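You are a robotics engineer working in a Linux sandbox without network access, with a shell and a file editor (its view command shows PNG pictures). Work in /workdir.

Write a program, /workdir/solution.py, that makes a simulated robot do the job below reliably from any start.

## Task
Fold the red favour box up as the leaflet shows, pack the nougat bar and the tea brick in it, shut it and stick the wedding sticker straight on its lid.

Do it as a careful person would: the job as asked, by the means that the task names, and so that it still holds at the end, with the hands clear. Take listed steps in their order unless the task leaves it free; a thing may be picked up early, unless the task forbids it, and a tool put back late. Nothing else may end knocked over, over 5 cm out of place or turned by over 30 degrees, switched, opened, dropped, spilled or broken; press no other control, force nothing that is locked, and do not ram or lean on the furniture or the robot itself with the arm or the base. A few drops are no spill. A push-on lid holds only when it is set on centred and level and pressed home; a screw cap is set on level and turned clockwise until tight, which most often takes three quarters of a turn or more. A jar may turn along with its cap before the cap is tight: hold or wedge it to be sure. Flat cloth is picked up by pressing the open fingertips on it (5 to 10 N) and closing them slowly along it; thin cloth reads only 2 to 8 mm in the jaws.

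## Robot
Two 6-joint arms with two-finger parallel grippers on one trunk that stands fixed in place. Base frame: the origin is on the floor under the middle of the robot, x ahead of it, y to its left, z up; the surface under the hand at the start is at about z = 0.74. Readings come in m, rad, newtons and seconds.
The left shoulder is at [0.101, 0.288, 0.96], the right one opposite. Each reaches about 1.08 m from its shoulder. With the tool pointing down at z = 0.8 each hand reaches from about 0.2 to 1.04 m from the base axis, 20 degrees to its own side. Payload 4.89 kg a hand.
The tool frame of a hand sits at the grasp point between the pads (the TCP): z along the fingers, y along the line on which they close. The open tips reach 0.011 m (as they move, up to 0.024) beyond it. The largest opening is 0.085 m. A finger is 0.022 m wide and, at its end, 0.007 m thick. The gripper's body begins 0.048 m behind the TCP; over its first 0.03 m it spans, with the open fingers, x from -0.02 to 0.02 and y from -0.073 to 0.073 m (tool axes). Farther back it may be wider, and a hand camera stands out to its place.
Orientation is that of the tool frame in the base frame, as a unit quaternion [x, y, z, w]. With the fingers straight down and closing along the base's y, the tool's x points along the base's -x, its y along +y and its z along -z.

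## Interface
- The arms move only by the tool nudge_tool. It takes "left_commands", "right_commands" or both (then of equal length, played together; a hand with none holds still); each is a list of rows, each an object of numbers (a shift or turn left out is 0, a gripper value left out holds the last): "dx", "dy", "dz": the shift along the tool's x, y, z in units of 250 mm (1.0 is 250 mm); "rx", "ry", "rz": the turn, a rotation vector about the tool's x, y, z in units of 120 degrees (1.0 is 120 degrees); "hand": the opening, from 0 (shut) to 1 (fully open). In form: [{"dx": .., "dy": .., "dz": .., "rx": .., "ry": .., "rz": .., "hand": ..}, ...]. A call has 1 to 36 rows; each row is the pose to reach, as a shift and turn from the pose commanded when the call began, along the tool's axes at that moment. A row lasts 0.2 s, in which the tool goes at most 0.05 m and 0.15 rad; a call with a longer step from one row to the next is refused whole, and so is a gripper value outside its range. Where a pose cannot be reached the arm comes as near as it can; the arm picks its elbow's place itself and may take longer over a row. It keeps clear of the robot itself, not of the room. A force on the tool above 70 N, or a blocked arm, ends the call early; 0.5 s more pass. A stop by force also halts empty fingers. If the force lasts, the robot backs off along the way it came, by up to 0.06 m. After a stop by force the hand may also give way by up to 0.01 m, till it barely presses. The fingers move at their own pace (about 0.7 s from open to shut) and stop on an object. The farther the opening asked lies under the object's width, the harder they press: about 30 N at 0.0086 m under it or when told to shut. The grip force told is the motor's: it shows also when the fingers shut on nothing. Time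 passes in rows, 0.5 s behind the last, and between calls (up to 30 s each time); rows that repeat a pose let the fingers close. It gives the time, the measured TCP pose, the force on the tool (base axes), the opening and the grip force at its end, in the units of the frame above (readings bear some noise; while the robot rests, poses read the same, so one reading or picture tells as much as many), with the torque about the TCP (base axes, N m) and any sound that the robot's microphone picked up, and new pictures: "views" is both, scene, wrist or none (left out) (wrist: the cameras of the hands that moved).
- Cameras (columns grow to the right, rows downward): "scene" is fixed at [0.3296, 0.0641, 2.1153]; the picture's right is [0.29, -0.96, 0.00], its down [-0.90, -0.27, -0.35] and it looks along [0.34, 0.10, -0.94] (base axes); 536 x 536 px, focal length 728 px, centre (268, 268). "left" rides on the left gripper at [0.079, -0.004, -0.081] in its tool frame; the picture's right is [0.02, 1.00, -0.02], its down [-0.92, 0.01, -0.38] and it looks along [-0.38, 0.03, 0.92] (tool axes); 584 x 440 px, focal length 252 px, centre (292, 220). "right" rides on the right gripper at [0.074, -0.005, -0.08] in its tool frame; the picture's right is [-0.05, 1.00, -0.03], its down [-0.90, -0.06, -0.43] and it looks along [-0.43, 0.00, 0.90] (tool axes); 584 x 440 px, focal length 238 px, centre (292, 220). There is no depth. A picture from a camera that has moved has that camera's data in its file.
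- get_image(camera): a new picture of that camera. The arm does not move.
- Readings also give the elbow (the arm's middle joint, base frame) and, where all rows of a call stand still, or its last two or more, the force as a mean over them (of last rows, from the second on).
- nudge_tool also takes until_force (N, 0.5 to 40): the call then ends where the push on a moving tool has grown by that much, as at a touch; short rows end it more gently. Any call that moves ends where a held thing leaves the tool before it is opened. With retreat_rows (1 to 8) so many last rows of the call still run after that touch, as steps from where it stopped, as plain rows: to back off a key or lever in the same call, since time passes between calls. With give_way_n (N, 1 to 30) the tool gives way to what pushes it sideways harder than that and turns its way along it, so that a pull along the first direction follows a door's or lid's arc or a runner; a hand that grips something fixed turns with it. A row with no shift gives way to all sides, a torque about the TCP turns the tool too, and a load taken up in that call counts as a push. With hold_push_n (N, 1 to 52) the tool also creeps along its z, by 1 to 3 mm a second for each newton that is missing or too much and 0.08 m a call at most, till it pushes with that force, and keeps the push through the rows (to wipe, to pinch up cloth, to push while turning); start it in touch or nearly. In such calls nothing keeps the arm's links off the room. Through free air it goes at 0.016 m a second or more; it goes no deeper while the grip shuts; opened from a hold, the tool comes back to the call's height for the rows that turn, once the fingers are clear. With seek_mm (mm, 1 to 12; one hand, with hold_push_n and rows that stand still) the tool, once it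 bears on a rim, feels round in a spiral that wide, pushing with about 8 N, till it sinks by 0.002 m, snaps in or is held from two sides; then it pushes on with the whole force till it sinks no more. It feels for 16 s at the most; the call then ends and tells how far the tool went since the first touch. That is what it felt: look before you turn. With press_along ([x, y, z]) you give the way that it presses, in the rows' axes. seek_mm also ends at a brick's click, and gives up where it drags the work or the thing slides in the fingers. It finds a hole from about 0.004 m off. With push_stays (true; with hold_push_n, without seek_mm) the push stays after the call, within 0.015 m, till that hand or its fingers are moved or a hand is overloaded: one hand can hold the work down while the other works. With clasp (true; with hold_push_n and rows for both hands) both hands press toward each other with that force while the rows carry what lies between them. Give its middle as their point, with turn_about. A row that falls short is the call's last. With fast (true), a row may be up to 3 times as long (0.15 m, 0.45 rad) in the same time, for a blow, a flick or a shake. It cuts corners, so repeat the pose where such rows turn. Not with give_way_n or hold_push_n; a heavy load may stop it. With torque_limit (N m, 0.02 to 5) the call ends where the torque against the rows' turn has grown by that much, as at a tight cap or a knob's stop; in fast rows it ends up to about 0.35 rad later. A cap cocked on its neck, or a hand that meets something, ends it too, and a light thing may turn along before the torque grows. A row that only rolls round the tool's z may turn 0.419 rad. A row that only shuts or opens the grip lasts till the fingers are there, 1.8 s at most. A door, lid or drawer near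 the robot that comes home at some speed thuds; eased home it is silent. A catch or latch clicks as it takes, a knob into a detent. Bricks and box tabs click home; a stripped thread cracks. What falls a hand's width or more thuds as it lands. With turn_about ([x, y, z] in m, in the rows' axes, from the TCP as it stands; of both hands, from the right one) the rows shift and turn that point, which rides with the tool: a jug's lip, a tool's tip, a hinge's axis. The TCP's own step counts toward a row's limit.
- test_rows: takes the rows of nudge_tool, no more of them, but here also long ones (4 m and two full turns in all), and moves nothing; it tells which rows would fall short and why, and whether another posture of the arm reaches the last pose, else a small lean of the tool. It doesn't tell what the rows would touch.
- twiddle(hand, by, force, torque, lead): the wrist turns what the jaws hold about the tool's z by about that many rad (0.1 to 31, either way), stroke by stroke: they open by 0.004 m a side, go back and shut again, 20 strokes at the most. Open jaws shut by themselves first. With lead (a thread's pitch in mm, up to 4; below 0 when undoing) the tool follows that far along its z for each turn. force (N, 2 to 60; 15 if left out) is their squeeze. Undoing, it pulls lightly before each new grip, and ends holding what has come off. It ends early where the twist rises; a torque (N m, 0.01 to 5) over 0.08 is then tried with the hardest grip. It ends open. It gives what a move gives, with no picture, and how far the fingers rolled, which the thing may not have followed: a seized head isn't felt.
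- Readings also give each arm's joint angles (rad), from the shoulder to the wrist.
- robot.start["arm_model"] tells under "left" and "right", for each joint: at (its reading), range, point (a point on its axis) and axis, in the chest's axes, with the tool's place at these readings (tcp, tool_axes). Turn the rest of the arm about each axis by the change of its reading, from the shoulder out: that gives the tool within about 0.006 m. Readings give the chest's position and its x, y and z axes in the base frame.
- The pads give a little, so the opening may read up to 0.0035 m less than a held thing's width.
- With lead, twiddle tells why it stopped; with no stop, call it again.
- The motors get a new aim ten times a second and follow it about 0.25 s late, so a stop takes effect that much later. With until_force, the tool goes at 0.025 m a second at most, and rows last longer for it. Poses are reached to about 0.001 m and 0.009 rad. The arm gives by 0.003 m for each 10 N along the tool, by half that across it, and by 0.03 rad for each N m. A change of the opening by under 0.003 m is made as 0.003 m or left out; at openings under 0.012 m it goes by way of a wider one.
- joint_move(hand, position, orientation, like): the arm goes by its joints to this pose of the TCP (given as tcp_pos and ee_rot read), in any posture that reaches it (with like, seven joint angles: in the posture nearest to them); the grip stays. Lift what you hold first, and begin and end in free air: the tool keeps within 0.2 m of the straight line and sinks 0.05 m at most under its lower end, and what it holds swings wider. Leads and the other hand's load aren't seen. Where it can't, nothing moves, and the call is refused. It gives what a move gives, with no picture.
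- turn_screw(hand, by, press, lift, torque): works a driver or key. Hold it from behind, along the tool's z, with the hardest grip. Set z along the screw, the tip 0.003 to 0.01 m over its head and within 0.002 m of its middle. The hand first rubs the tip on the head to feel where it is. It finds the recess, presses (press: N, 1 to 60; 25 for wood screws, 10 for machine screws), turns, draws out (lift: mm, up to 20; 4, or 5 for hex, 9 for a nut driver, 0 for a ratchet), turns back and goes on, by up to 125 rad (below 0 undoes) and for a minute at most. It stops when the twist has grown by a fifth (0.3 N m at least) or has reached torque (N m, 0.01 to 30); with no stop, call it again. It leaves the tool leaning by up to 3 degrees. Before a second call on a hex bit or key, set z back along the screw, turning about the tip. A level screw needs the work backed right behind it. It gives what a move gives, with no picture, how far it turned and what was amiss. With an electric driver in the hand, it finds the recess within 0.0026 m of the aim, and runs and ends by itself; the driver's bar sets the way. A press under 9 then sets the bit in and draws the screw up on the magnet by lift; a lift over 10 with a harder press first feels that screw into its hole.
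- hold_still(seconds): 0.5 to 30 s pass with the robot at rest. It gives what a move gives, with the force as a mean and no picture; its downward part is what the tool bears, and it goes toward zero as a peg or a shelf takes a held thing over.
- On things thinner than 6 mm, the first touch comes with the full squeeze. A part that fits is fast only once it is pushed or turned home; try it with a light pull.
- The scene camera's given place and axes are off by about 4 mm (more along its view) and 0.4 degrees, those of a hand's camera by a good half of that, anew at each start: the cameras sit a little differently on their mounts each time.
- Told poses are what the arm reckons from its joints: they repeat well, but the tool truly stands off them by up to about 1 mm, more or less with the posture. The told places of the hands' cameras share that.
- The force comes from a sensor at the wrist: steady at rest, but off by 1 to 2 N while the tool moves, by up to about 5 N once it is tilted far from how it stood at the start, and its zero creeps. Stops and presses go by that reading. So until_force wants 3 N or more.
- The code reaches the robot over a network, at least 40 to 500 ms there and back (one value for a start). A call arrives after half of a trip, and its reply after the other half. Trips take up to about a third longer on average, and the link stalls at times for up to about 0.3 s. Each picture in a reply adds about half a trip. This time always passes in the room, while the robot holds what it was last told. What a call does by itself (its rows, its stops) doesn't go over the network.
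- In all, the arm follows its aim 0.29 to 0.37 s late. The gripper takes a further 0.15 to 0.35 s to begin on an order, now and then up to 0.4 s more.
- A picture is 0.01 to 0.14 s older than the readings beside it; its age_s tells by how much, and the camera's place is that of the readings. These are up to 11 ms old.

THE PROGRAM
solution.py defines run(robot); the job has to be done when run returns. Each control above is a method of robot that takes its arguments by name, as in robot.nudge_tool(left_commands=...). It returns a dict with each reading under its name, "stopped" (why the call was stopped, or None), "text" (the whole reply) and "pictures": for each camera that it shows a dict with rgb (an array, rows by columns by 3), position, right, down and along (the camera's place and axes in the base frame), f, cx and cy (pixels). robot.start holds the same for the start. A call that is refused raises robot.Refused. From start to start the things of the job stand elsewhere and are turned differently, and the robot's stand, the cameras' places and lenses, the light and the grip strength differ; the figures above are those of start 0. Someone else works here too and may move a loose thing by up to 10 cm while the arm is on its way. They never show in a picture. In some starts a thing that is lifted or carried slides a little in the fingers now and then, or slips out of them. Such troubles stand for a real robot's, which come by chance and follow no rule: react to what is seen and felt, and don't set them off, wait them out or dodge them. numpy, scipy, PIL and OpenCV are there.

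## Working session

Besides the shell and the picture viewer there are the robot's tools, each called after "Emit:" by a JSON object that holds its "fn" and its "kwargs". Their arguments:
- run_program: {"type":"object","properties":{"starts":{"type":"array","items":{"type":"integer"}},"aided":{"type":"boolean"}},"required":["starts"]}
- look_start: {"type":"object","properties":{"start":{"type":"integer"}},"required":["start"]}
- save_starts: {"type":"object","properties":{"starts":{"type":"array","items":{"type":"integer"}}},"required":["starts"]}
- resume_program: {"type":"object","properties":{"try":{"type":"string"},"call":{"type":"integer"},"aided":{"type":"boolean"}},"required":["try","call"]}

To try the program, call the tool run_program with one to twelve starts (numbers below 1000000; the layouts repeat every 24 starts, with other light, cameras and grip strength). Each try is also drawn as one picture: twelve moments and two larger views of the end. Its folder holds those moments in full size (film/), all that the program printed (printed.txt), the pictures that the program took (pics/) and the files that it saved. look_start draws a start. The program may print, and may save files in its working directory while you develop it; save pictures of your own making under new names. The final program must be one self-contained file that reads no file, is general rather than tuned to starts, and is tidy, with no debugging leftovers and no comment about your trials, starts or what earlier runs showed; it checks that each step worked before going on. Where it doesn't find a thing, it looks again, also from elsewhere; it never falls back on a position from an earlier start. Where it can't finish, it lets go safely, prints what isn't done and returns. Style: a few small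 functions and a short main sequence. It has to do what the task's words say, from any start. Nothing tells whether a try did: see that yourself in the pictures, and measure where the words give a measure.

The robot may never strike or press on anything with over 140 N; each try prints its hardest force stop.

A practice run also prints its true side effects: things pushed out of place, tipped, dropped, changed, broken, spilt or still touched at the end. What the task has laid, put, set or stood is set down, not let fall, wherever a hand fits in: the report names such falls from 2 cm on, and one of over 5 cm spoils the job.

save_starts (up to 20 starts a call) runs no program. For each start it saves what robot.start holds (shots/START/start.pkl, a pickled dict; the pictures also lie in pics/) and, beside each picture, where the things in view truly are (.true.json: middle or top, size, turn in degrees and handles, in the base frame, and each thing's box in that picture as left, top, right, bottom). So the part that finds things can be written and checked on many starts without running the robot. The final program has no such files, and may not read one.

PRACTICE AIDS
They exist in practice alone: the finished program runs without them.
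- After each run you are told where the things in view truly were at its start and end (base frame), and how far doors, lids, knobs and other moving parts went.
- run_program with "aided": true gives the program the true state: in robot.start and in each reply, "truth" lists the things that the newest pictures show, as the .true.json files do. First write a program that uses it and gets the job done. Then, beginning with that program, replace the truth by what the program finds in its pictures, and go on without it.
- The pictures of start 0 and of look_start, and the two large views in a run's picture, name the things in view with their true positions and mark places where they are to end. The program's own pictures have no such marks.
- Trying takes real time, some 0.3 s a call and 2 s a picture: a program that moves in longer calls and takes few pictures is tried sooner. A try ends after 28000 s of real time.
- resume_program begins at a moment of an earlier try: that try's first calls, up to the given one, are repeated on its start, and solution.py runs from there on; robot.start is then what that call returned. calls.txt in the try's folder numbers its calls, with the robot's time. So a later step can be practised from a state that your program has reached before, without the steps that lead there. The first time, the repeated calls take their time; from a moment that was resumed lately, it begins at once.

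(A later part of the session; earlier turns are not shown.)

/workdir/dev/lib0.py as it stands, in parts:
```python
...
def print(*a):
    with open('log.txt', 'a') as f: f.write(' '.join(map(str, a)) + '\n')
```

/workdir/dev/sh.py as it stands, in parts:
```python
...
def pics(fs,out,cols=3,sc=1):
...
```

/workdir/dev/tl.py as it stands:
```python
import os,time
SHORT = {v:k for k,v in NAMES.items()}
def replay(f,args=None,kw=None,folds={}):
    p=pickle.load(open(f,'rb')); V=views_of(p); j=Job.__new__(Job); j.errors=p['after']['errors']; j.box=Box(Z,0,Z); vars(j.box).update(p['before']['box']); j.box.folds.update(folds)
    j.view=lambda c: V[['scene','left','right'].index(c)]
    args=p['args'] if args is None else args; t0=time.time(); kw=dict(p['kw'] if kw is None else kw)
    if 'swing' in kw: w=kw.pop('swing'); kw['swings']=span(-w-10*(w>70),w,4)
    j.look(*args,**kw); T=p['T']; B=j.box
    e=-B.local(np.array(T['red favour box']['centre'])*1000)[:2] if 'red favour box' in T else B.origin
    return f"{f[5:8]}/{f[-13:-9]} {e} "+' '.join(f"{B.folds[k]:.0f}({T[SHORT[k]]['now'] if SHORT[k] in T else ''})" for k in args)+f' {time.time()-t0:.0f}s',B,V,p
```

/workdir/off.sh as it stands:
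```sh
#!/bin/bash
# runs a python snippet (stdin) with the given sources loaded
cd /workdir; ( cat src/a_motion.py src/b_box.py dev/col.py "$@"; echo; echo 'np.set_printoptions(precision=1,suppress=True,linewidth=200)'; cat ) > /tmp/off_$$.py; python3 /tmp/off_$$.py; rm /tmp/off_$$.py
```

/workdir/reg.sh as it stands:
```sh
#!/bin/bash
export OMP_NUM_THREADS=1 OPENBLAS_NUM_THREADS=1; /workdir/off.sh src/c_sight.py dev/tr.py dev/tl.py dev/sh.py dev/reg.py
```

Emit:
{"fn": "run_program", "kwargs": {"starts": [52,53,55,56,57,58,60,61], "aided": true}}

```text
start 52: the program ran to its end; ended at 1000 s after 496 calls; force stops 0; side effects: none; picture: runs/065_start52/film.png
truly, at the start (base frame, m): red favour box middle [0.708, -0.11, 0.735], turned -98.0 degrees; nougat bar middle [0.883, 0.161, 0.744], turned -127.0 degrees; red favour box inside top [0.712, -0.111, 0.737], turned -98.0 degrees; tea brick middle [0.821, 0.261, 0.744], turned 17.0 degrees; wedding sticker middle [0.964, -0.321, 0.808], turned -86.0 degrees; red favour box left inner wall middle [0.737, 0.088, 0.735], turned to 0.0 degrees (shut 90.0, open 0.0); red favour box right front ear middle [0.607, -0.211, 0.735], turned to -0.0 degrees (shut 90.0, open 0.0); red favour box left wall top middle [0.732, 0.052, 0.735], turned to 0.0 degrees (shut 90.0, open 0.0); red favour box right inner wall middle [0.679, -0.309, 0.735], turned to 0.0 degrees (shut 90.0, open 0.0); red favour box right wall top middle [0.684, -0.273, 0.735], turned to 0.0 degrees (shut 90.0, open 0.0); red favour box left outer wall middle [0.727, 0.016, 0.735], turned to -0.0 degrees (shut 90.0, open 0.0); red favour box right outer wall middle [0.69, -0.237, 0.735], turned to -0.0 degrees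 (shut 90.0, open 0.0); red favour box left front ear middle [0.64, 0.016, 0.735], turned to -0.0 degrees (shut 90.0, open 0.0); red favour box left back ear middle [0.809, -0.009, 0.735], turned to 0.0 degrees (shut 90.0, open 0.0); red favour box front wall middle [0.623, -0.098, 0.735], turned to -0.0 degrees (shut 90.0, open 0.0); red favour box right back ear middle [0.776, -0.236, 0.735], turned to 0.0 degrees (shut 90.0, open 0.0)
truly, at the end (base frame, m): wedding sticker middle [0.705, -0.132, 0.801], turned -93.0 degrees; red favour box right wall top middle [0.703, -0.203, 0.802], turned to 92.1 degrees (shut 90.0, open 0.0); red favour box right outer wall middle [0.703, -0.207, 0.769], turned to 89.6 degrees (shut 90.0, open 0.0); red favour box right inner wall middle [0.703, -0.2, 0.769], turned to 87.3 degrees (shut 90.0, open 0.0); red favour box right lid wing middle [0.704, -0.195, 0.775], turned to 90.8 degrees (shut 90.0, open 0.0); red favour box front wall middle [0.652, -0.11, 0.768], turned to 89.3 degrees (shut 90.0, open 0.0); red favour box tuck flap middle [0.655, -0.11, 0.767], turned to 88.1 degrees (shut 90.0, open 0.0)
truly, parts that move: red favour box left inner wall turns from 90 (shut) to 0 (open) degrees: 0 at the start, 0 to 110.9 on the way, 94.4 at the end; red favour box right front ear turns from 90 (shut) to 0 (open) degrees: -0 at the start, -26 to 137.4 on the way, 89.5 at the end; red favour box left wall top turns from 90 (shut) to 0 (open) degrees: 0 at the start, -3.1 to 88.9 on the way, 84.9 at the end; red favour box right inner wall turns from 90 (shut) to 0 (open) degrees: 0 at the start, 0 to 109.9 on the way, 87.3 at the end; red favour box right wall top turns from 90 (shut) to 0 (open) degrees: 0 at the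 start, -3.1 to 94.5 on the way, 92.1 at the end; red favour box left outer wall turns from 90 (shut) to 0 (open) degrees: -0 at the start, -0 to 92 on the way, 89.6 at the end; red favour box right outer wall turns from 90 (shut) to 0 (open) degrees: -0 at the start, -1.4 to 90.4 on the way, 89.6 at the end; red favour box left front ear turns from 90 (shut) to 0 (open) degrees: -0 at the start, -26 to 139.8 on the way, 89.5 at the end

start 53: the program ran to its end; ended at 1079 s after 514 calls; force stops 0; side effects: none; picture: runs/065_start53/film.png
truly, at the start (base frame, m): red favour box middle [0.77, 0.246, 0.75], turned -72.0 degrees; nougat bar middle [0.792, 0.589, 0.759], turned 21.0 degrees; red favour box inside top [0.774, 0.247, 0.752], turned -72.0 degrees; tea brick middle [0.565, 0.597, 0.759], turned 66.0 degrees; wedding sticker middle [0.913, -0.065, 0.823], turned -89.0 degrees; red favour box left front ear middle [0.651, 0.332, 0.75], turned to -0.0 degrees (shut 90.0, open 0.0); red favour box left inner wall middle [0.712, 0.429, 0.75], turned to 0.0 degrees (shut 90.0, open 0.0); red favour box left wall top middle [0.722, 0.398, 0.75], turned to 0.0 degrees (shut 90.0, open 0.0); red favour box left outer wall middle [0.732, 0.366, 0.75], turned to -0.0 degrees (shut 90.0, open 0.0); red favour box right front ear middle [0.723, 0.107, 0.75], turned to -0.0 degrees (shut 90.0, open 0.0); red favour box front wall middle [0.686, 0.219, 0.75], turned to 0.0 degrees (shut 90.0, open 0.0); red favour box left back ear middle [0.817, 0.385, 0.75], turned to 0.0 degrees (shut 90.0, open 0.0); red favour box right inner wall middle [0.828, 0.064, 0.75], turned to 0.0 degrees (shut 90.0, open 0.0); red favour box right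 wall top middle [0.818, 0.095, 0.75], turned to 0.0 degrees (shut 90.0, open 0.0); red favour box right outer wall middle [0.808, 0.126, 0.75], turned to -0.0 degrees (shut 90.0, open 0.0)
truly, at the end (base frame, m): wedding sticker middle [0.684, 0.205, 0.809], turned -87.0 degrees; red favour box left wall top middle [0.675, 0.318, 0.81], turned to 90.9 degrees (shut 90.0, open 0.0); red favour box front wall middle [0.621, 0.222, 0.78], turned to 89.4 degrees (shut 90.0, open 0.0); red favour box left outer wall middle [0.674, 0.321, 0.78], turned to 89.5 degrees (shut 90.0, open 0.0); red favour box left lid wing middle [0.677, 0.31, 0.786], turned to 89.1 degrees (shut 90.0, open 0.0); red favour box tuck flap middle [0.624, 0.222, 0.779], turned to 88.1 degrees (shut 90.0, open 0.0); red favour box lid middle [0.681, 0.225, 0.808], turned to 91.5 degrees (shut 90.0, open 0.0); red favour box right wall top middle [0.686, 0.133, 0.81], turned to 91.3 degrees (shut 90.0, open 0.0); red favour box back wall middle [0.739, 0.229, 0.78], turned to 90.8 degrees (shut 90.0, open 0.0); red favour box right lid wing middle [0.687, 0.141, 0.786], turned to 89.7 degrees (shut 90.0, open 0.0); red favour box right inner wall middle [0.686, 0.137, 0.781], turned to 88.0 degrees (shut 90.0, open 0.0); red favour box right outer wall middle [0.686, 0.129, 0.78], turned to 89.5 degrees (shut 90.0, open 0.0)
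truly, parts that move: red favour box left front ear turns from 90 (shut) to 0 (open) degrees: -0 at the start, -20.6 to 139.8 on the way, 89.5 at the end; red favour box left inner wall turns from 90 (shut) to 0 (open) degrees: 0 at the start, 0 to 113.9 on the way, 88.4 at the end; red favour box left wall top turns from 90 (shut) to 0 (open) degrees: 0 at the start, -2.8 to 93.2 on the way, 90.9 at the end; red favour box left outer wall turns from 90 (shut) to 0 (open) degrees: -0 at the start, -0 to 92.4 on the way, 89.5 at the end; red favour box right front ear turns from 90 (shut) to 0 (open) degrees: -0 at the start, -20.6 to 137.6 on the way, 89.5 at the end; red favour box front wall turns from 90 (shut) to 0 (open) degrees: 0 at the start, -18.5 to 145.4 on the way, 89.4 at the end; red favour box left back ear turns from 90 (shut) to 0 (open) degrees: 0 at the start, -28.1 to 163.8 on the way, 89.5 at the end; red favour box right inner wall turns from 90 (shut) to 0 (open) degrees: 0 at the start, 0 to 109.3 on the way, 88 at the end

start 55: the program ran to its end; ended at 992 s after 498 calls; force stops 0; side effects: none; picture: runs/065_start55/film.png
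truly, at the start (base frame, m): red favour box middle [0.735, -0.068, 0.747], turned -97.0 degrees; nougat bar middle [0.741, 0.25, 0.756], turned -3.0 degrees; red favour box inside top [0.739, -0.068, 0.749], turned -97.0 degrees; tea brick middle [0.901, 0.233, 0.756], turned 99.0 degrees; wedding sticker middle [0.998, -0.313, 0.82], turned -71.0 degrees; red favour box right front ear middle [0.629, -0.174, 0.747], turned to -0.0 degrees (shut 90.0, open 0.0); red favour box front wall middle [0.643, -0.056, 0.747], turned to 0.0 degrees (shut 90.0, open 0.0); red favour box right wall top middle [0.714, -0.233, 0.747], turned to 0.0 degrees (shut 90.0, open 0.0); red favour box right outer wall middle [0.718, -0.196, 0.747], turned to -0.0 degrees (shut 90.0, open 0.0); red favour box right inner wall middle [0.709, -0.269, 0.747], turned to 0.0 degrees (shut 90.0, open 0.0); red favour box left front ear middle [0.659, 0.062, 0.747], turned to -0.0 degrees (shut 90.0, open 0.0); red favour box right back ear middle [0.81, -0.197, 0.747], turned to 0.0 degrees (shut 90.0, open 0.0); red favour box left inner wall middle [0.76, 0.134, 0.747], turned to 0.0 degrees (shut 90.0, open 0.0); red favour box left wall top middle [0.755, 0.098, 0.747], turned to 0.0 degrees (shut 90.0, open 0.0); red favour box back wall middle [0.827, -0.079, 0.747], turned to -0.0 degrees (shut 90.0, open 0.0); red favour box left outer wall middle [0.751, 0.061, 0.747], turned to -0.0 degrees (shut 90.0, open 0.0)
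truly, at the end (base frame, m): wedding sticker middle [0.728, -0.093, 0.814], turned -89.0 degrees; red favour box right wall top middle [0.727, -0.166, 0.814], turned to 92.5 degrees (shut 90.0, open 0.0); red favour box right outer wall middle [0.727, -0.17, 0.781], turned to 89.6 degrees (shut 90.0, open 0.0); red favour box right inner wall middle [0.727, -0.163, 0.781], turned to 86.9 degrees (shut 90.0, open 0.0); red favour box right lid wing middle [0.728, -0.158, 0.787], turned to 89.5 degrees (shut 90.0, open 0.0)
truly, parts that move: red favour box right front ear turns from 90 (shut) to 0 (open) degrees: -0 at the start, -26.8 to 140.2 on the way, 89.5 at the end; red favour box front wall turns from 90 (shut) to 0 (open) degrees: 0 at the start, -18.8 to 147.7 on the way, 89.4 at the end; red favour box right wall top turns from 90 (shut) to 0 (open) degrees: 0 at the start, -3.3 to 94.7 on the way, 92.5 at the end; red favour box right outer wall turns from 90 (shut) to 0 (open) degrees: -0 at the start, -0.6 to 90.4 on the way, 89.6 at the end; red favour box right inner wall turns from 90 (shut) to 0 (open) degrees: 0 at the start, 0 to 105.2 on the way, 86.9 at the end; red favour box left front ear turns from 90 (shut) to 0 (open) degrees: -0 at the start, -26.8 to 140 on the way, 89.5 at the end; red favour box right back ear turns from 90 (shut) to 0 (open) degrees: 0 at the start, -29.9 to 151.7 on the way, 89.5 at the end; red favour box left inner wall turns from 90 (shut) to 0 (open) degrees: 0 at the start, 0 to 112.6 on the way, 94.9 at the end

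start 56: the program ran to its end; ended at 1108 s after 529 calls; force stops 0; side effects: none; picture: runs/065_start56/film.png
truly, at the start (base frame, m): red favour box middle [0.718, 0.135, 0.746], turned -86.0 degrees; nougat bar middle [0.739, 0.453, 0.754], turned 14.0 degrees; red favour box inside top [0.722, 0.135, 0.747], turned -86.0 degrees; tea brick middle [0.821, 0.351, 0.754], turned -33.0 degrees; wedding sticker middle [0.871, -0.253, 0.818], turned -87.0 degrees; red favour box right front ear middle [0.641, 0.018, 0.746], turned to -0.0 degrees (shut 90.0, open 0.0); red favour box right inner wall middle [0.733, -0.061, 0.746], turned to 0.0 degrees (shut 90.0, open 0.0); red favour box left front ear middle [0.624, 0.238, 0.746], turned to -0.0 degrees (shut 90.0, open 0.0); red favour box right wall top middle [0.73, -0.025, 0.746], turned to 0.0 degrees (shut 90.0, open 0.0); red favour box right outer wall middle [0.728, 0.012, 0.746], turned to -0.0 degrees (shut 90.0, open 0.0); red favour box left inner wall middle [0.704, 0.33, 0.746], turned to 0.0 degrees (shut 90.0, open 0.0); red favour box left wall top middle [0.706, 0.294, 0.746], turned to 0.0 degrees (shut 90.0, open 0.0); red favour box left outer wall middle [0.709, 0.257, 0.746], turned to -0.0 degrees (shut 90.0, open 0.0); red favour box front wall middle [0.631, 0.128, 0.746], turned to 0.0 degrees (shut 90.0, open 0.0); red favour box right back ear middle [0.813, 0.031, 0.746], turned to 0.0 degrees (shut 90.0, open 0.0); red favour box left back ear middle [0.796, 0.251, 0.746], turned to 0.0 degrees (shut 90.0, open 0.0)
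truly, at the end (base frame, m): nougat bar middle [0.706, 0.134, 0.757], turned -85.0 degrees; wedding sticker middle [0.678, 0.112, 0.821], turned -85.0 degrees; red favour box left wall top middle [0.668, 0.22, 0.813], turned to 85.8 degrees (shut 90.0, open 0.0); red favour box left lid wing middle [0.667, 0.209, 0.794], turned to 95.3 degrees (shut 90.0, open 0.0); red favour box left outer wall middle [0.668, 0.223, 0.779], turned to 89.6 degrees (shut 90.0, open 0.0); red favour box tuck flap middle [0.624, 0.13, 0.795], turned to 96.8 degrees (shut 90.0, open 0.0); red favour box front wall middle [0.621, 0.129, 0.779], turned to 89.5 degrees (shut 90.0, open 0.0); red favour box lid middle [0.676, 0.134, 0.819], turned to 82.1 degrees (shut 90.0, open 0.0)
truly, parts that move: red favour box right front ear turns from 90 (shut) to 0 (open) degrees: -0 at the start, -26.1 to 139.8 on the way, 89.5 at the end; red favour box right inner wall turns from 90 (shut) to 0 (open) degrees: 0 at the start, 0 to 109.7 on the way, 87.1 at the end; red favour box left front ear turns from 90 (shut) to 0 (open) degrees: -0 at the start, -26.1 to 138.4 on the way, 89.5 at the end; red favour box right wall top turns from 90 (shut) to 0 (open) degrees: 0 at the start, -3.4 to 94.9 on the way, 92.3 at the end; red favour box right outer wall turns from 90 (shut) to 0 (open) degrees: -0 at the start, -1.4 to 90.4 on the way, 89.6 at the end; red favour box left inner wall turns from 90 (shut) to 0 (open) degrees: 0 at the start, 0 to 112.7 on the way, 93.6 at the end; red favour box left wall top turns from 90 (shut) to 0 (open) degrees: 0 at the start, -3.3 to 88.6 on the way, 85.8 at the end; red favour box left outer wall turns from 90 (shut) to 0 (open) degrees: -0 at the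 start, -0.4 to 91.1 on the way, 89.6 at the end

start 57: the program ran to its end; ended at 1157 s after 537 calls; force stops 0; side effects: none; picture: runs/065_start57/film.png
truly, at the start (base frame, m): red favour box middle [0.74, -0.143, 0.751], turned -97.0 degrees; nougat bar middle [1.004, 0.07, 0.759], turned -83.0 degrees; red favour box inside top [0.744, -0.143, 0.752], turned -97.0 degrees; tea brick middle [0.753, 0.251, 0.759], turned -93.0 degrees; wedding sticker middle [0.769, -0.461, 0.824], turned -94.0 degrees; red favour box right front ear middle [0.637, -0.245, 0.751], turned to -0.0 degrees (shut 90.0, open 0.0); red favour box right inner wall middle [0.715, -0.332, 0.751], turned to 0.0 degrees (shut 90.0, open 0.0); red favour box right wall top middle [0.72, -0.299, 0.751], turned to 0.0 degrees (shut 90.0, open 0.0); red favour box right outer wall middle [0.724, -0.265, 0.751], turned to -0.0 degrees (shut 90.0, open 0.0); red favour box left inner wall middle [0.764, 0.047, 0.751], turned to 0.0 degrees (shut 90.0, open 0.0); red favour box front wall middle [0.65, -0.131, 0.751], turned to 0.0 degrees (shut 90.0, open 0.0); red favour box left wall top middle [0.76, 0.013, 0.751], turned to 0.0 degrees (shut 90.0, open 0.0); red favour box left front ear middle [0.666, -0.018, 0.751], turned to -0.0 degrees (shut 90.0, open 0.0); red favour box left outer wall middle [0.755, -0.021, 0.751], turned to -0.0 degrees (shut 90.0, open 0.0); red favour box right back ear middle [0.813, -0.268, 0.751], turned to 0.0 degrees (shut 90.0, open 0.0); label feeder middle [0.814, -0.464, 0.787], turned -94.0 degrees
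truly, at the end (base frame, m): wedding sticker middle [0.696, -0.126, 0.812], turned -95.0 degrees; red favour box right wall top middle [0.693, -0.195, 0.813], turned to 91.5 degrees (shut 90.0, open 0.0); red favour box right outer wall middle [0.693, -0.198, 0.782], turned to 89.6 degrees (shut 90.0, open 0.0); red favour box right inner wall middle [0.693, -0.191, 0.782], turned to 87.8 degrees (shut 90.0, open 0.0); red favour box right lid wing middle [0.695, -0.187, 0.787], turned to 90.4 degrees (shut 90.0, open 0.0); red favour box front wall middle [0.641, -0.102, 0.781], turned to 89.4 degrees (shut 90.0, open 0.0); red favour box tuck flap middle [0.644, -0.102, 0.781], turned to 88.1 degrees (shut 90.0, open 0.0); red favour box lid middle [0.701, -0.107, 0.81], turned to 91.5 degrees (shut 90.0, open 0.0)
truly, parts that move: red favour box right front ear turns from 90 (shut) to 0 (open) degrees: -0 at the start, -26.6 to 140.4 on the way, 89.5 at the end; red favour box right inner wall turns from 90 (shut) to 0 (open) degrees: 0 at the start, 0 to 109.8 on the way, 87.8 at the end; red favour box right wall top turns from 90 (shut) to 0 (open) degrees: 0 at the start, -3.2 to 97.2 on the way, 91.5 at the end; red favour box right outer wall turns from 90 (shut) to 0 (open) degrees: -0 at the start, -2.8 to 90.4 on the way, 89.6 at the end; red favour box left inner wall turns from 90 (shut) to 0 (open) degrees: 0 at the start, 0 to 110.5 on the way, 91.8 at the end; red favour box front wall turns from 90 (shut) to 0 (open) degrees: 0 at the start, -19 to 147.6 on the way, 89.4 at the end; red favour box left wall top turns from 90 (shut) to 0 (open) degrees: 0 at the start, -3.2 to 91 on the way, 87.5 at the end; red favour box left front ear turns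 from 90 (shut) to 0 (open) degrees: -0 at the start, -26.6 to 139.8 on the way, 89.5 at the end

start 58: the program ran to its end; ended at 1052 s after 496 calls; force stops 0; side effects: none; picture: runs/065_start58/film.png
truly, at the start (base frame, m): red favour box middle [0.727, -0.005, 0.74], turned -108.0 degrees; nougat bar middle [0.96, 0.247, 0.749], turned 121.0 degrees; red favour box inside top [0.732, -0.006, 0.742], turned -108.0 degrees; tea brick middle [0.797, 0.332, 0.749], turned 31.0 degrees; wedding sticker middle [1.014, -0.328, 0.813], turned -50.0 degrees; red favour box left front ear middle [0.678, 0.133, 0.74], turned to -0.0 degrees (shut 90.0, open 0.0); red favour box right inner wall middle [0.667, -0.195, 0.74], turned to 0.0 degrees (shut 90.0, open 0.0); red favour box left inner wall middle [0.788, 0.185, 0.74], turned to 0.0 degrees (shut 90.0, open 0.0); red favour box left wall top middle [0.777, 0.151, 0.74], turned to 0.0 degrees (shut 90.0, open 0.0); red favour box right wall top middle [0.678, -0.161, 0.74], turned to 0.0 degrees (shut 90.0, open 0.0); red favour box left outer wall middle [0.766, 0.116, 0.74], turned to -0.0 degrees (shut 90.0, open 0.0); red favour box right front ear middle [0.608, -0.088, 0.74], turned to -0.0 degrees (shut 90.0, open 0.0); red favour box right outer wall middle [0.689, -0.126, 0.74], turned to -0.0 degrees (shut 90.0, open 0.0); red favour box front wall middle [0.642, 0.022, 0.74], turned to 0.0 degrees (shut 90.0, open 0.0); red favour box right back ear middle [0.777, -0.142, 0.74], turned to 0.0 degrees (shut 90.0, open 0.0); red favour box left back ear middle [0.847, 0.079, 0.74], turned to 0.0 degrees (shut 90.0, open 0.0)
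truly, at the end (base frame, m): red favour box middle [0.723, -0.001, 0.74], turned -99.0 degrees; wedding sticker middle [0.72, -0.021, 0.805], turned -99.0 degrees
truly, parts that move: red favour box left front ear turns from 90 (shut) to 0 (open) degrees: -0 at the start, -26.2 to 139.6 on the way, 89.5 at the end; red favour box right inner wall turns from 90 (shut) to 0 (open) degrees: 0 at the start, 0 to 107 on the way, 87.5 at the end; red favour box left inner wall turns from 90 (shut) to 0 (open) degrees: 0 at the start, 0 to 111.5 on the way, 91.4 at the end; red favour box left wall top turns from 90 (shut) to 0 (open) degrees: 0 at the start, -3.2 to 90.4 on the way, 88 at the end; red favour box right wall top turns from 90 (shut) to 0 (open) degrees: 0 at the start, -3.3 to 94.4 on the way, 91.9 at the end; red favour box left outer wall turns from 90 (shut) to 0 (open) degrees: -0 at the start, -0 to 91 on the way, 89.6 at the end; red favour box right front ear turns from 90 (shut) to 0 (open) degrees: -0 at the start, -26.2 to 140.6 on the way, 89.5 at the end; red favour box right outer wall turns from 90 (shut) to 0 (open) degrees: -0 at the start, -2 to 90.4 on the way, 89.6 at the end

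start 60: the program ran to its end; ended at 1055 s after 500 calls; force stops 0; side effects: none; picture: runs/065_start60/film.png
truly, at the start (base frame, m): red favour box middle [0.751, 0.062, 0.747], turned -63.0 degrees; nougat bar middle [0.936, 0.443, 0.755], turned -94.0 degrees; red favour box inside top [0.755, 0.064, 0.748], turned -63.0 degrees; tea brick middle [0.71, 0.421, 0.755], turned 32.0 degrees; wedding sticker middle [0.942, -0.15, 0.82], turned -97.0 degrees; red favour box left inner wall middle [0.661, 0.237, 0.747], turned to 0.0 degrees (shut 90.0, open 0.0); red favour box front wall middle [0.673, 0.022, 0.747], turned to 0.0 degrees (shut 90.0, open 0.0); red favour box left wall top middle [0.676, 0.207, 0.747], turned to 0.0 degrees (shut 90.0, open 0.0); red favour box right front ear middle [0.729, -0.084, 0.747], turned to -0.0 degrees (shut 90.0, open 0.0); red favour box left back ear middle [0.774, 0.208, 0.747], turned to 0.0 degrees (shut 90.0, open 0.0); red favour box left outer wall middle [0.692, 0.176, 0.747], turned to -0.0 degrees (shut 90.0, open 0.0); red favour box left front ear middle [0.619, 0.128, 0.747], turned to -0.0 degrees (shut 90.0, open 0.0); red favour box left lid wing middle [0.857, 0.24, 0.747], turned to 0.0 degrees (shut 90.0, open 0.0); red favour box right outer wall middle [0.81, -0.052, 0.747], turned to -0.0 degrees (shut 90.0, open 0.0); red favour box right wall top middle [0.826, -0.082, 0.747], turned to 0.0 degrees (shut 90.0, open 0.0); red favour box right inner wall middle [0.842, -0.112, 0.747], turned to 0.0 degrees (shut 90.0, open 0.0)
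truly, at the end (base frame, m): wedding sticker middle [0.715, 0.039, 0.808], turned -88.0 degrees; red favour box left wall top middle [0.71, 0.155, 0.809], turned to 87.0 degrees (shut 90.0, open 0.0); red favour box left outer wall middle [0.71, 0.158, 0.778], turned to 89.6 degrees (shut 90.0, open 0.0); red favour box left inner wall middle [0.71, 0.151, 0.779], turned to 92.4 degrees (shut 90.0, open 0.0)
truly, parts that move: red favour box left inner wall turns from 90 (shut) to 0 (open) degrees: 0 at the start, 0 to 112.7 on the way, 92.4 at the end; red favour box front wall turns from 90 (shut) to 0 (open) degrees: 0 at the start, -19 to 147.8 on the way, 89.4 at the end; red favour box left wall top turns from 90 (shut) to 0 (open) degrees: 0 at the start, -3.2 to 89.6 on the way, 87 at the end; red favour box right front ear turns from 90 (shut) to 0 (open) degrees: -0 at the start, -27.2 to 139.9 on the way, 89.5 at the end; red favour box left back ear turns from 90 (shut) to 0 (open) degrees: 0 at the start, -28.1 to 152.9 on the way, 89.5 at the end; red favour box left outer wall turns from 90 (shut) to 0 (open) degrees: -0 at the start, -0.7 to 92.1 on the way, 89.6 at the end; red favour box left front ear turns from 90 (shut) to 0 (open) degrees: -0 at the start, -27.2 to 137.9 on the way, 89.5 at the end; red favour box left lid wing turns from 90 (shut) to 0 (open) degrees: 0 at the start, 0 to 153.3 on the way, 89.5 at the end

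start 61: the program ran to its end; ended at 1098 s after 526 calls; force stops 0; side effects: none; picture: runs/065_start61/film.png
truly, at the start (base frame, m): red favour box middle [0.739, 0.126, 0.737], turned -67.0 degrees; nougat bar middle [0.833, 0.411, 0.746], turned 89.0 degrees; red favour box inside top [0.743, 0.127, 0.739], turned -67.0 degrees; tea brick middle [0.762, 0.571, 0.746], turned 61.0 degrees; wedding sticker middle [0.975, -0.108, 0.81], turned -62.0 degrees; red favour box right front ear middle [0.709, -0.02, 0.737], turned to -0.0 degrees (shut 90.0, open 0.0); red favour box front wall middle [0.66, 0.091, 0.737], turned to 0.0 degrees (shut 90.0, open 0.0); red favour box left inner wall middle [0.658, 0.314, 0.737], turned to 0.0 degrees (shut 90.0, open 0.0); red favour box left wall top middle [0.672, 0.282, 0.737], turned to 0.0 degrees (shut 90.0, open 0.0); red favour box right outer wall middle [0.792, 0.003, 0.737], turned to -0.0 degrees (shut 90.0, open 0.0); red favour box right wall top middle [0.807, -0.03, 0.737], turned to 0.0 degrees (shut 90.0, open 0.0); red favour box left outer wall middle [0.686, 0.249, 0.737], turned to -0.0 degrees (shut 90.0, open 0.0); red favour box right inner wall middle [0.821, -0.063, 0.737], turned to 0.0 degrees (shut 90.0, open 0.0); red favour box left front ear middle [0.613, 0.204, 0.737], turned to -0.0 degrees (shut 90.0, open 0.0); red favour box left back ear middle [0.769, 0.271, 0.737], turned to 0.0 degrees (shut 90.0, open 0.0); red favour box right back ear middle [0.866, 0.048, 0.737], turned to 0.0 degrees (shut 90.0, open 0.0)
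truly, at the end (base frame, m): wedding sticker middle [0.684, 0.103, 0.802], turned -80.0 degrees; red favour box left wall top middle [0.66, 0.219, 0.803], turned to 86.7 degrees (shut 90.0, open 0.0); red favour box left inner wall middle [0.661, 0.216, 0.771], turned to 92.7 degrees (shut 90.0, open 0.0); red favour box front wall middle [0.625, 0.112, 0.77], turned to 89.4 degrees (shut 90.0, open 0.0); red favour box tuck flap middle [0.628, 0.113, 0.769], turned to 88.1 degrees (shut 90.0, open 0.0); red favour box lid middle [0.679, 0.123, 0.8], turned to 91.5 degrees (shut 90.0, open 0.0)
truly, parts that move: red favour box right front ear turns from 90 (shut) to 0 (open) degrees: -0 at the start, -26.6 to 138.1 on the way, 89.5 at the end; red favour box front wall turns from 90 (shut) to 0 (open) degrees: 0 at the start, -18.6 to 147.6 on the way, 89.4 at the end; red favour box left inner wall turns from 90 (shut) to 0 (open) degrees: 0 at the start, 0 to 111.4 on the way, 92.7 at the end; red favour box left wall top turns from 90 (shut) to 0 (open) degrees: 0 at the start, -3.3 to 89.7 on the way, 86.7 at the end; red favour box right outer wall turns from 90 (shut) to 0 (open) degrees: -0 at the start, -0.8 to 90.4 on the way, 89.6 at the end; red favour box right wall top turns from 90 (shut) to 0 (open) degrees: 0 at the start, -3.3 to 95.5 on the way, 92.2 at the end; red favour box left outer wall turns from 90 (shut) to 0 (open) degrees: -0 at the start, -0 to 92.3 on the way, 89.6 at the end; red favour box right inner wall turns from 90 (shut) to 0 (open) degrees: 0 at the start, 0 to 107.7 on the way, 87.1 at the end
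```

```bash
cd /workdir; python3 brief.py 065
```

```text
065_start52  [188 107  66; F=44; F=89; B=52; B=82; F=87; #109 ear_is_in Lfe=78(79); #120 ear_is_in mv -5,0/1 Lbe=94(94); #140 ear_is_in Rfe=77(78); #151 ear_is_in Rbe=88(88); Li=39; Lo=42 Li=35; #212 shut 9.7/30 box 4,-0,3/-1/0; kk; Lo=90 Li=91 Lt=88; B=88; Ri=36; Ro=40 Ri=34; #277 shut 9.7/41; kk; Ro=89 Ri=86 Rt=93; Rw=87; Lw=88; lid=-33 tuck=60; down z12; in -0,-1; in 27,1; down z26; in 30,0 -15,1; lid=-33 tuck=61; closed lid=91; lid=94; pinched 6/33; aloft 4,-20,137/-1/39; lid=92; #494 stuck -1,-20/-0.0 (-1,-20/-0/3); DONE 1716
065_start53  [191 117  59; #32 edge mv -76,5/-1; #43 edge mv -22,1/-0; F=45; F=89; B=52; #97 tilt1/z2 B=82; F=86; #120 ear_is_in Lfe=77(79); #131 ear_is_in mv -6,-1/2 Lbe=94(95); #151 ear_is_in Rfe=77(78); #162 ear_is_in Rbe=88(89); F=79; Li=37; Lo=41 Li=34; #224 shut 9.5/15 box 3,-0,3/-1/1; kk; Lo=91 Li=87 Lt=92; B=88 F=88; Ri=38; Ro=41 Ri=35; #288 shut 9.5/19; kk; Ro=89 Ri=86 Rt=93; Rw=93; Lw=90; lid=-34 tuck=61; lid=-36; #352 bar near None; down z11; in -1,-1; in 21,-0; in 35,-1; down z24; in 35,-1 -10,0; lid=-37 tuck=62; closed lid=91; lid=86; pinched -2/31; aloft 4,-20,129/-1/39; lid=91; #512 stuck 2,-22/-0.0 (2,-22/-0/2); DONE 1805
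065_start55  [191 118  66; #32 edge mv -15,-6/-0; F=44; F=89; B=50; B=88; F=87; #109 ear_is_in Lfe=79(79); #120 ear_is_in Lbe=91(92); #140 ear_is_in Rfe=78(79); #151 ear_is_in Rbe=88(88); B=80; Li=40; Lo=43 Li=33; #213 shut 9.5/22; kk; Lo=89 Li=92 Lt=88; B=88; Ri=38; Ro=41 Ri=34; #277 shut 9.5/30; kk; Ro=89 Ri=86 Rt=94; Rw=88; Lw=91; lid=-34 tuck=60; down z11; in -0,-1; in 31,-1; down z31; in 31,-0 -11,-2; lid=-37 tuck=61; closed lid=91; lid=89; pinched 18/33; aloft 5,-18,136/-0/39; lid=89; #496 stuck 3,-21/-0.6 (3,-20/-0/2); DONE 1612
065_start56  [179 108  67; #31 edge mv -22,-3/-0; #42 edge mv -7,-0/-0; F=44; #61 tilt1/z1 F=89; B=52; B=85; F=88; #120 ear_is_in Lfe=77(78); #131 ear_is_in mv -6,0/2 Lbe=94(94); #151 ear_is_in Rfe=78(79); #162 ear_is_in Rbe=88(88); Li=39; Lo=43 Li=34; #224 shut 9.6/20 box 1,-0,4/-0/0; kk; Lo=90 Li=92 Lt=88; F=88; Ri=36; Ro=40 Ri=34; #288 shut 9.2/28; kk; Ro=89 Ri=86 Rt=95; Rw=86; Rw=92; Lw=85; Lw=90; lid=-34 tuck=61; lid=-34; down z11; in 0,1; in 21,-0; in 30,-1; down z26; in 30,-1 -14,1; lid=-34 tuck=62; closed lid=83; lid=88 B=91; pinched -2/0; aloft 3,-22,137/-0/39; #526 mv -11,-1/-1 lid=95(82)!!; #527 stuck -4,-23/0.6 (0,-24/0/7); DONE 1890
065_start57  [183 118  61; #32 edge mv -38,3/-1; #44 edge mv -8,1/-0; F=45; F=89; B=52; #98 tilt1/z1 B=82; F=88; #121 ear_is_in Lfe=79(79); #132 ear_is_in Lbe=94(94); #152 ear_is_in Rfe=79(79); #163 ear_is_in Rbe=86(87); Li=36; Lo=42 Li=35; #225 shut 9.7/30; kk; Lo=89 Li=88 Lt=91; B=88; Ri=38; Ro=42 Ri=33; #290 shut 9.4/42; kk; Ro=90 Ri=86 Rt=93; #308 Rw=103(91)!!; Lw=91; lid=-35 tuck=60; down z10; in 0,-0; in 30,-1; down z31; in 31,-1 -12,-0; lid=-37 tuck=61; closed lid=91; lid=90; #474 sticker near wed err [4.7 0.2 0.1] 0.4; pinched 1/3; aloft 0,-19,133/-0/39; lid=93; #535 stuck -2,-21/-0.4 (-3,-21/-0/2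); DONE 1935
065_start58  [188 114  65; #31 edge mv -13,-5/0; F=44; F=89; B=52; #85 tilt1/z1 B=81; F=87; #108 ear_is_in Lfe=79(79); #119 ear_is_in Lbe=92(92); #139 ear_is_in Rfe=79(80); #150 ear_is_in Rbe=87(88); Li=37; Lo=42 Li=33; #211 shut 9.6/20; kk; Lo=89 Li=90 Lt=90; B=88; Ri=36; Ro=41 Ri=35; #275 shut 9.6/27; kk; Ro=90 Ri=86 Rt=93; #293 Rw=82(91)!!; #304 Rw=90(99)!!; Lw=88; lid=-33 tuck=62; down z11; in -0,-0; in 31,-1; down z31; in 37,-0 -14,3; lid=-35 tuck=63; closed lid=91; lid=87; pinched 50/0; aloft 2,-18,135/0/40; lid=90; #494 stuck 1,-22/0.2 (1,-22/0/2); DONE 1747
065_start60  [194 115.   61; #31 edge mv -38,19/-1; #44 edge mv -8,3/-0; F=44; F=89; B=52; #98 tilt1/z1 B=82; F=87; #121 ear_is_in Lfe=78(78); #132 ear_is_in Lbe=88(89); #152 ear_is_in Rfe=78(79); #163 ear_is_in Rbe=87(87); Li=42; Lo=44 Li=32; #225 shut 9.6/24; kk; Lo=89 Li=91 Lt=89; B=88; Ri=43; Ro=40 Ri=36; #289 shut 9.2/31; kk; Ro=90 Ri=86 Rt=93; Rw=88; Lw=91; lid=-34 tuck=61; lid=-36; down z11; in -0,-1; in 30,-0; down z25; in 34,-1 -11,-0; lid=-37 tuck=62; closed lid=91; lid=90; pinched -8/0; aloft 4,-21,131/-0/40; lid=92; #498 stuck 1,-24/-0.6 (0,-23/-0/2); DONE 1750
065_start61  [202 108.   64; #31 edge mv -51,17/-2; #43 edge mv -10,3/-1; F=43; F=89; B=53; B=83; F=87; #120 ear_is_in Lfe=78(79); #131 ear_is_in Lbe=93(94); #151 ear_is_in Rfe=78(79); #162 ear_is_in Rbe=88(88); Li=35; Lo=43 Li=32; #224 shut 9.6/26; kk; Lo=89 Li=91 Lt=89; Ri=36; Ro=40 Ri=34; #289 shut 9.3/20; kk; Ro=89 Ri=86 Rt=93; Rw=88; Lw=88; lid=-33 tuck=62 B=91; lid=-35; down z11; in 1,-1; in 21,-1; in 31,1; #396 set_bar_down:1384 stopped: stopped in row 15 (left hand): the held thing left the tool; the commanded pose is now the measured one; in 31,1; down z26; in 31,1 -15,-0; lid=-34 tuck=61; closed lid=91; lid=88; pinched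 17/0; aloft 3,-20,135/-1/39; lid=91; #524 stuck 1,-23/-1.1 (0,-21/-1/3); DONE 1807
```

```bash
cd /workdir; sed -n '/ down /,$p' runs/065_start56/log.txt | tail -16; ls runs/065_start56/*.pkl | tail -16 | xargs -n1 basename | tr '\n' ' '; ./reg.sh <<'E'
fs=[f for f in sorted(glob.glob('runs/065_start56/*.pkl')) if int(f.split('/')[-1][:4])>425]
L=[]
for f in fs:
    p=pickle.load(open(f,'rb')); print(f[-13:],p['args'] if 'rep' in f else '',{k:v['now'] for k,v in p['T'].items() if 'now' in v and any(w in k for w in ('lid','tuck','top'))})
    if p['args'] and p['args'][0] in ('in','closed'): L+=[(f[5:-4],0),(f[5:-4],1)]
    if 'look' in f and p['args']==['lid']: L+=[(f[5:-4],1),(f[5:-4],2)]
pics(L[:6],'v/a.png')
E
```

```text
 #420 carried -34,213,40 f-0,0,-0 g42 t -34,213,42/0/0 
 #422 over -31,1,96 f-1,1,-1 g42 n 30,-2,13/-2/0 t -31,1,95/0/8 
 #425 down -14,1,26 f-1,0,1 g42 n 30,-2,13/-2/0 t -14,2,25/0/8 
#429 in box 30,-1 -14,1 | n 30,-2,13 t -15,1,13
#437 shut_lid lid=-34(-33) tuck=62  
 #446 above -15,26,104 f-3,1,3 g49 n 31,-3,13/-1/0 t -14,-2,13/1/0 lid=51 tuck=113
 #449 in -25,25,82 f3,-0,4 g49 n 31,-3,13/-1/0 t -14,-1,13/1/0 lid=71 tuck=104
 #454 closed -36,25,77 f3,-0,15 g50 n 32,-3,13/-0/0 t -14,-1,13/1/0 lid=83 tuck=96
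#464 shut_lid lid=88(82) | B=91
 #472 pinched 126,-404,82 f4,-3,4 g0 w 150,-405,82/-2/0 
 #475 peeled 136,-404,150 f3,-2,2 g0 w 151,-405,130/-2/50 
 #478 borne -61,-159,153 f3,-3,2 g0 w -44,-160,134/-0/44 
 #489 aloft -15,-21,154 f3,-3,2 g0 w 3,-22,137/-0/39 
#526 stick_on mv -11,-1/-1 lid=95(82)!!  
#527 stuck -4,-23/0.6 (0,-24/0/7)
DONE 1890
0429_packed.pkl 0437_look.pkl 0446_rep.pkl 0449_rep.pkl 0454_rep.pkl 0464_look.pkl 0466_sticker.pkl 0468_stnear.pkl 0472_rep.pkl 0475_rep.pkl 0478_rep.pkl 0482_look.pkl 0486_look.pkl 0489_rep.pkl 0526_look.pkl 0527_stuck.pkl 29_packed.pkl  {'right wall top': 92.4, 'left wall top': 85.8, 'left lid wing': 96.3, 'lid': -32.8, 'right lid wing': 95.7}
0437_look.pkl  {'right wall top': 92.4, 'left wall top': 85.8, 'left lid wing': 96.3, 'lid': -32.8, 'right lid wing': 95.7}
/0446_rep.pkl ['above'] {'right wall top': 92.4, 'left wall top': 85.8, 'left lid wing': 96.3, 'lid': 51.3, 'right lid wing': 95.6, 'tuck flap': 112.7}
/0449_rep.pkl ['in'] {'right wall top': 92.4, 'left wall top': 85.8, 'left lid wing': 95.3, 'lid': 70.9, 'right lid wing': 95.3, 'tuck flap': 103.7}
/0454_rep.pkl ['closed'] {'right wall top': 92.4, 'left wall top': 85.8, 'left lid wing': 95.3, 'lid': 82.8, 'right lid wing': 95.4, 'tuck flap': 96.3}
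0464_look.pkl  {'right wall top': 92.3, 'left wall top': 85.8, 'left lid wing': 95.3, 'lid': 81.8, 'right lid wing': 95.2, 'tuck flap': 97.0}
6_sticker.pkl  {'right wall top': 92.3, 'left wall top': 85.8, 'left lid wing': 95.3, 'lid': 81.8, 'right lid wing': 95.2, 'tuck flap': 97.0}
68_stnear.pkl  {'right wall top': 92.3, 'left wall top': 85.8, 'left lid wing': 95.3, 'lid': 81.8, 'tuck flap': 97.0}
/0472_rep.pkl ['pinched'] {'right wall top': 92.3, 'left wall top': 85.8, 'left lid wing': 95.3, 'lid': 81.8, 'tuck flap': 97.0}
/0475_rep.pkl ['peeled'] {'right wall top': 92.3, 'left wall top': 85.8, 'left lid wing': 95.3, 'lid': 81.8, 'tuck flap': 97.0}
/0478_rep.pkl ['borne'] {'right wall top': 92.3, 'left wall top': 85.8, 'left lid wing': 95.3, 'lid': 81.8, 'right lid wing': 95.2, 'tuck flap': 97.0}
0482_look.pkl  {'right wall top': 92.3, 'left wall top': 85.8, 'left lid wing': 95.3, 'lid': 81.8, 'right lid wing': 95.2, 'tuck flap': 97.0}
0486_look.pkl  {'right wall top': 92.3, 'left wall top': 85.8, 'left lid wing': 95.3, 'lid': 81.8, 'right lid wing': 95.2, 'tuck flap': 97.0}
/0489_rep.pkl ['aloft'] {'right wall top': 92.3, 'left wall top': 85.8, 'left lid wing': 95.3, 'lid': 81.8, 'right lid wing': 95.2, 'tuck flap': 97.0}
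0526_look.pkl  {'right wall top': 92.3, 'left wall top': 85.8, 'left lid wing': 95.3, 'lid': 82.1, 'right lid wing': 96.0, 'tuck flap': 96.8}
527_stuck.pkl  {'right wall top': 92.3, 'lid': 82.1, 'right lid wing': 96.0, 'tuck flap': 96.8}
```

View /workdir/v/a.png

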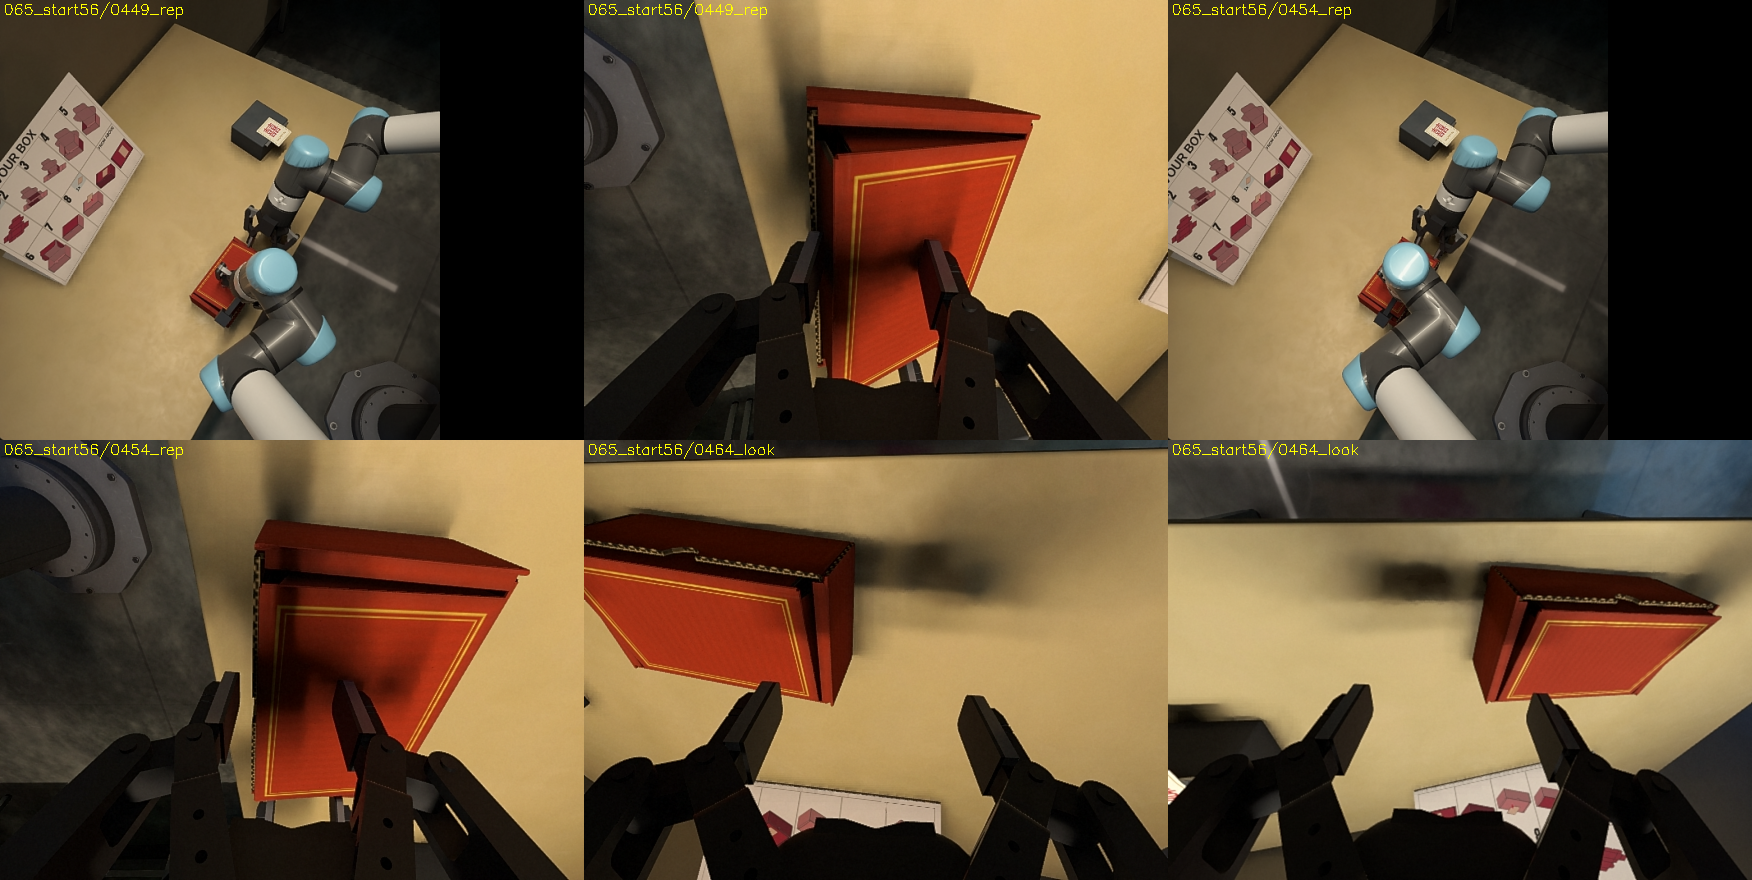

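```bash
cd /workdir; for d in runs/05[7-9]_* runs/06[05]_*; do grep -h 'fold_wing' $d/log.txt | grep -o '[LR]w=[0-9]*([0-9]*)' | tr '\n' ' '; grep -h ' held ' $d/log.txt | grep -o 'w=1[0-9]*' | tr '\n' ' '; echo; done | grep w; grep -h -A1 ' down ' runs/065_start5[578]/log.txt | grep ' t '; grep -h closed runs/065*/log.txt | cut -c1-40; sed -n '/#396/,+6p' runs/065_start61/log.txt
```

```text
Lw=89(90) Rw=94(89) w=155 w=153 
Rw=94(91) Lw=80(91) w=155 w=154 
Rw=89(90) Lw=88(89) w=156 w=154 
Lw=87(92) Lw=90(97) Rw=90(92) w=156 w=162 w=155 
Lw=89(90) Rw=91(90) w=154 w=154 
Rw=90(92) Lw=85(92) Lw=91(98) w=156 w=155 w=164 
Rw=87(91) Lw=88(90) w=156 w=155 
Rw=93(90) Lw=90(89) w=154 w=153 
Rw=88(90) Lw=91(89) w=154 w=154 
Rw=86(90) Rw=92(96) Lw=85(90) Lw=90(96) w=155 w=161 w=155 w=162 
Rw=103(91) Lw=91(91) w=154 w=155 
Rw=82(91) Rw=90(99) Lw=88(90) w=155 w=166 w=154 
Rw=88(90) Lw=91(90) w=153 w=153 
Rw=88(91) Lw=88(91) w=156 w=156 
 #391 down -9,1,31 f-1,-0,1 g42 n 32,0,15/-0/0 t -8,3,35/-0/2 
#395 in box 31,-0 -11,-2 | n 32,0,15 t -10,2,24
 #429 down -8,-0,31 f-1,1,-0 g42 n 31,0,13/1/0 t -8,-0,34/1/2 
#433 in box 31,-1 -12,-0 | n 31,0,13 t -13,0,13
 #390 down -11,-0,31 f1,1,-0 g42 n 31,-1,13/2/0 t -11,0,34/0/4 
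#394 in box 37,-0 -14,3 | n 36,-0,13 t -14,4,13
 #420 closed -34,-25,65 f5,-1,15 g52 n 3
 #439 closed -39,25,57 f5,0,15 g54 n 32,
 #423 closed -38,-25,65 f5,-0,15 g53 n 3
 #454 closed -36,25,77 f3,-0,15 g50 n 32
 #460 closed -38,-25,60 f4,2,15 g52 n 31
 #421 closed -35,25,63 f5,1,15 g54 n 34,
 #423 closed -37,25,61 f4,3,15 g53 n 34,
 #451 closed -35,25,64 f4,3,15 g53 n 31,
  #396 set_bar_down:1384 stopped: stopped in row 15 (left hand): the held thing left the tool; the commanded pose is now the measured one
 #398 carried -36,226,40 f0,0,1 g38 t 35,294,11/-14/0 
 #400 over -29,-0,94 f1,1,1 g38 n 31,2,14/-1/0 
#402 in box 31,1 | n 31,2,14
 #417 carried -35,227,40 f0,1,-0 g42 t -35,226,43/-1/0 
 #419 over -29,-0,94 f0,1,-0 g42 n 31,2,14/-1/0 t -28,1,97/-1/8 
 #422 down -14,1,26 f1,-0,1 g42 n 31,2,14/-1/0 t -13,1,29/-1/8 
```

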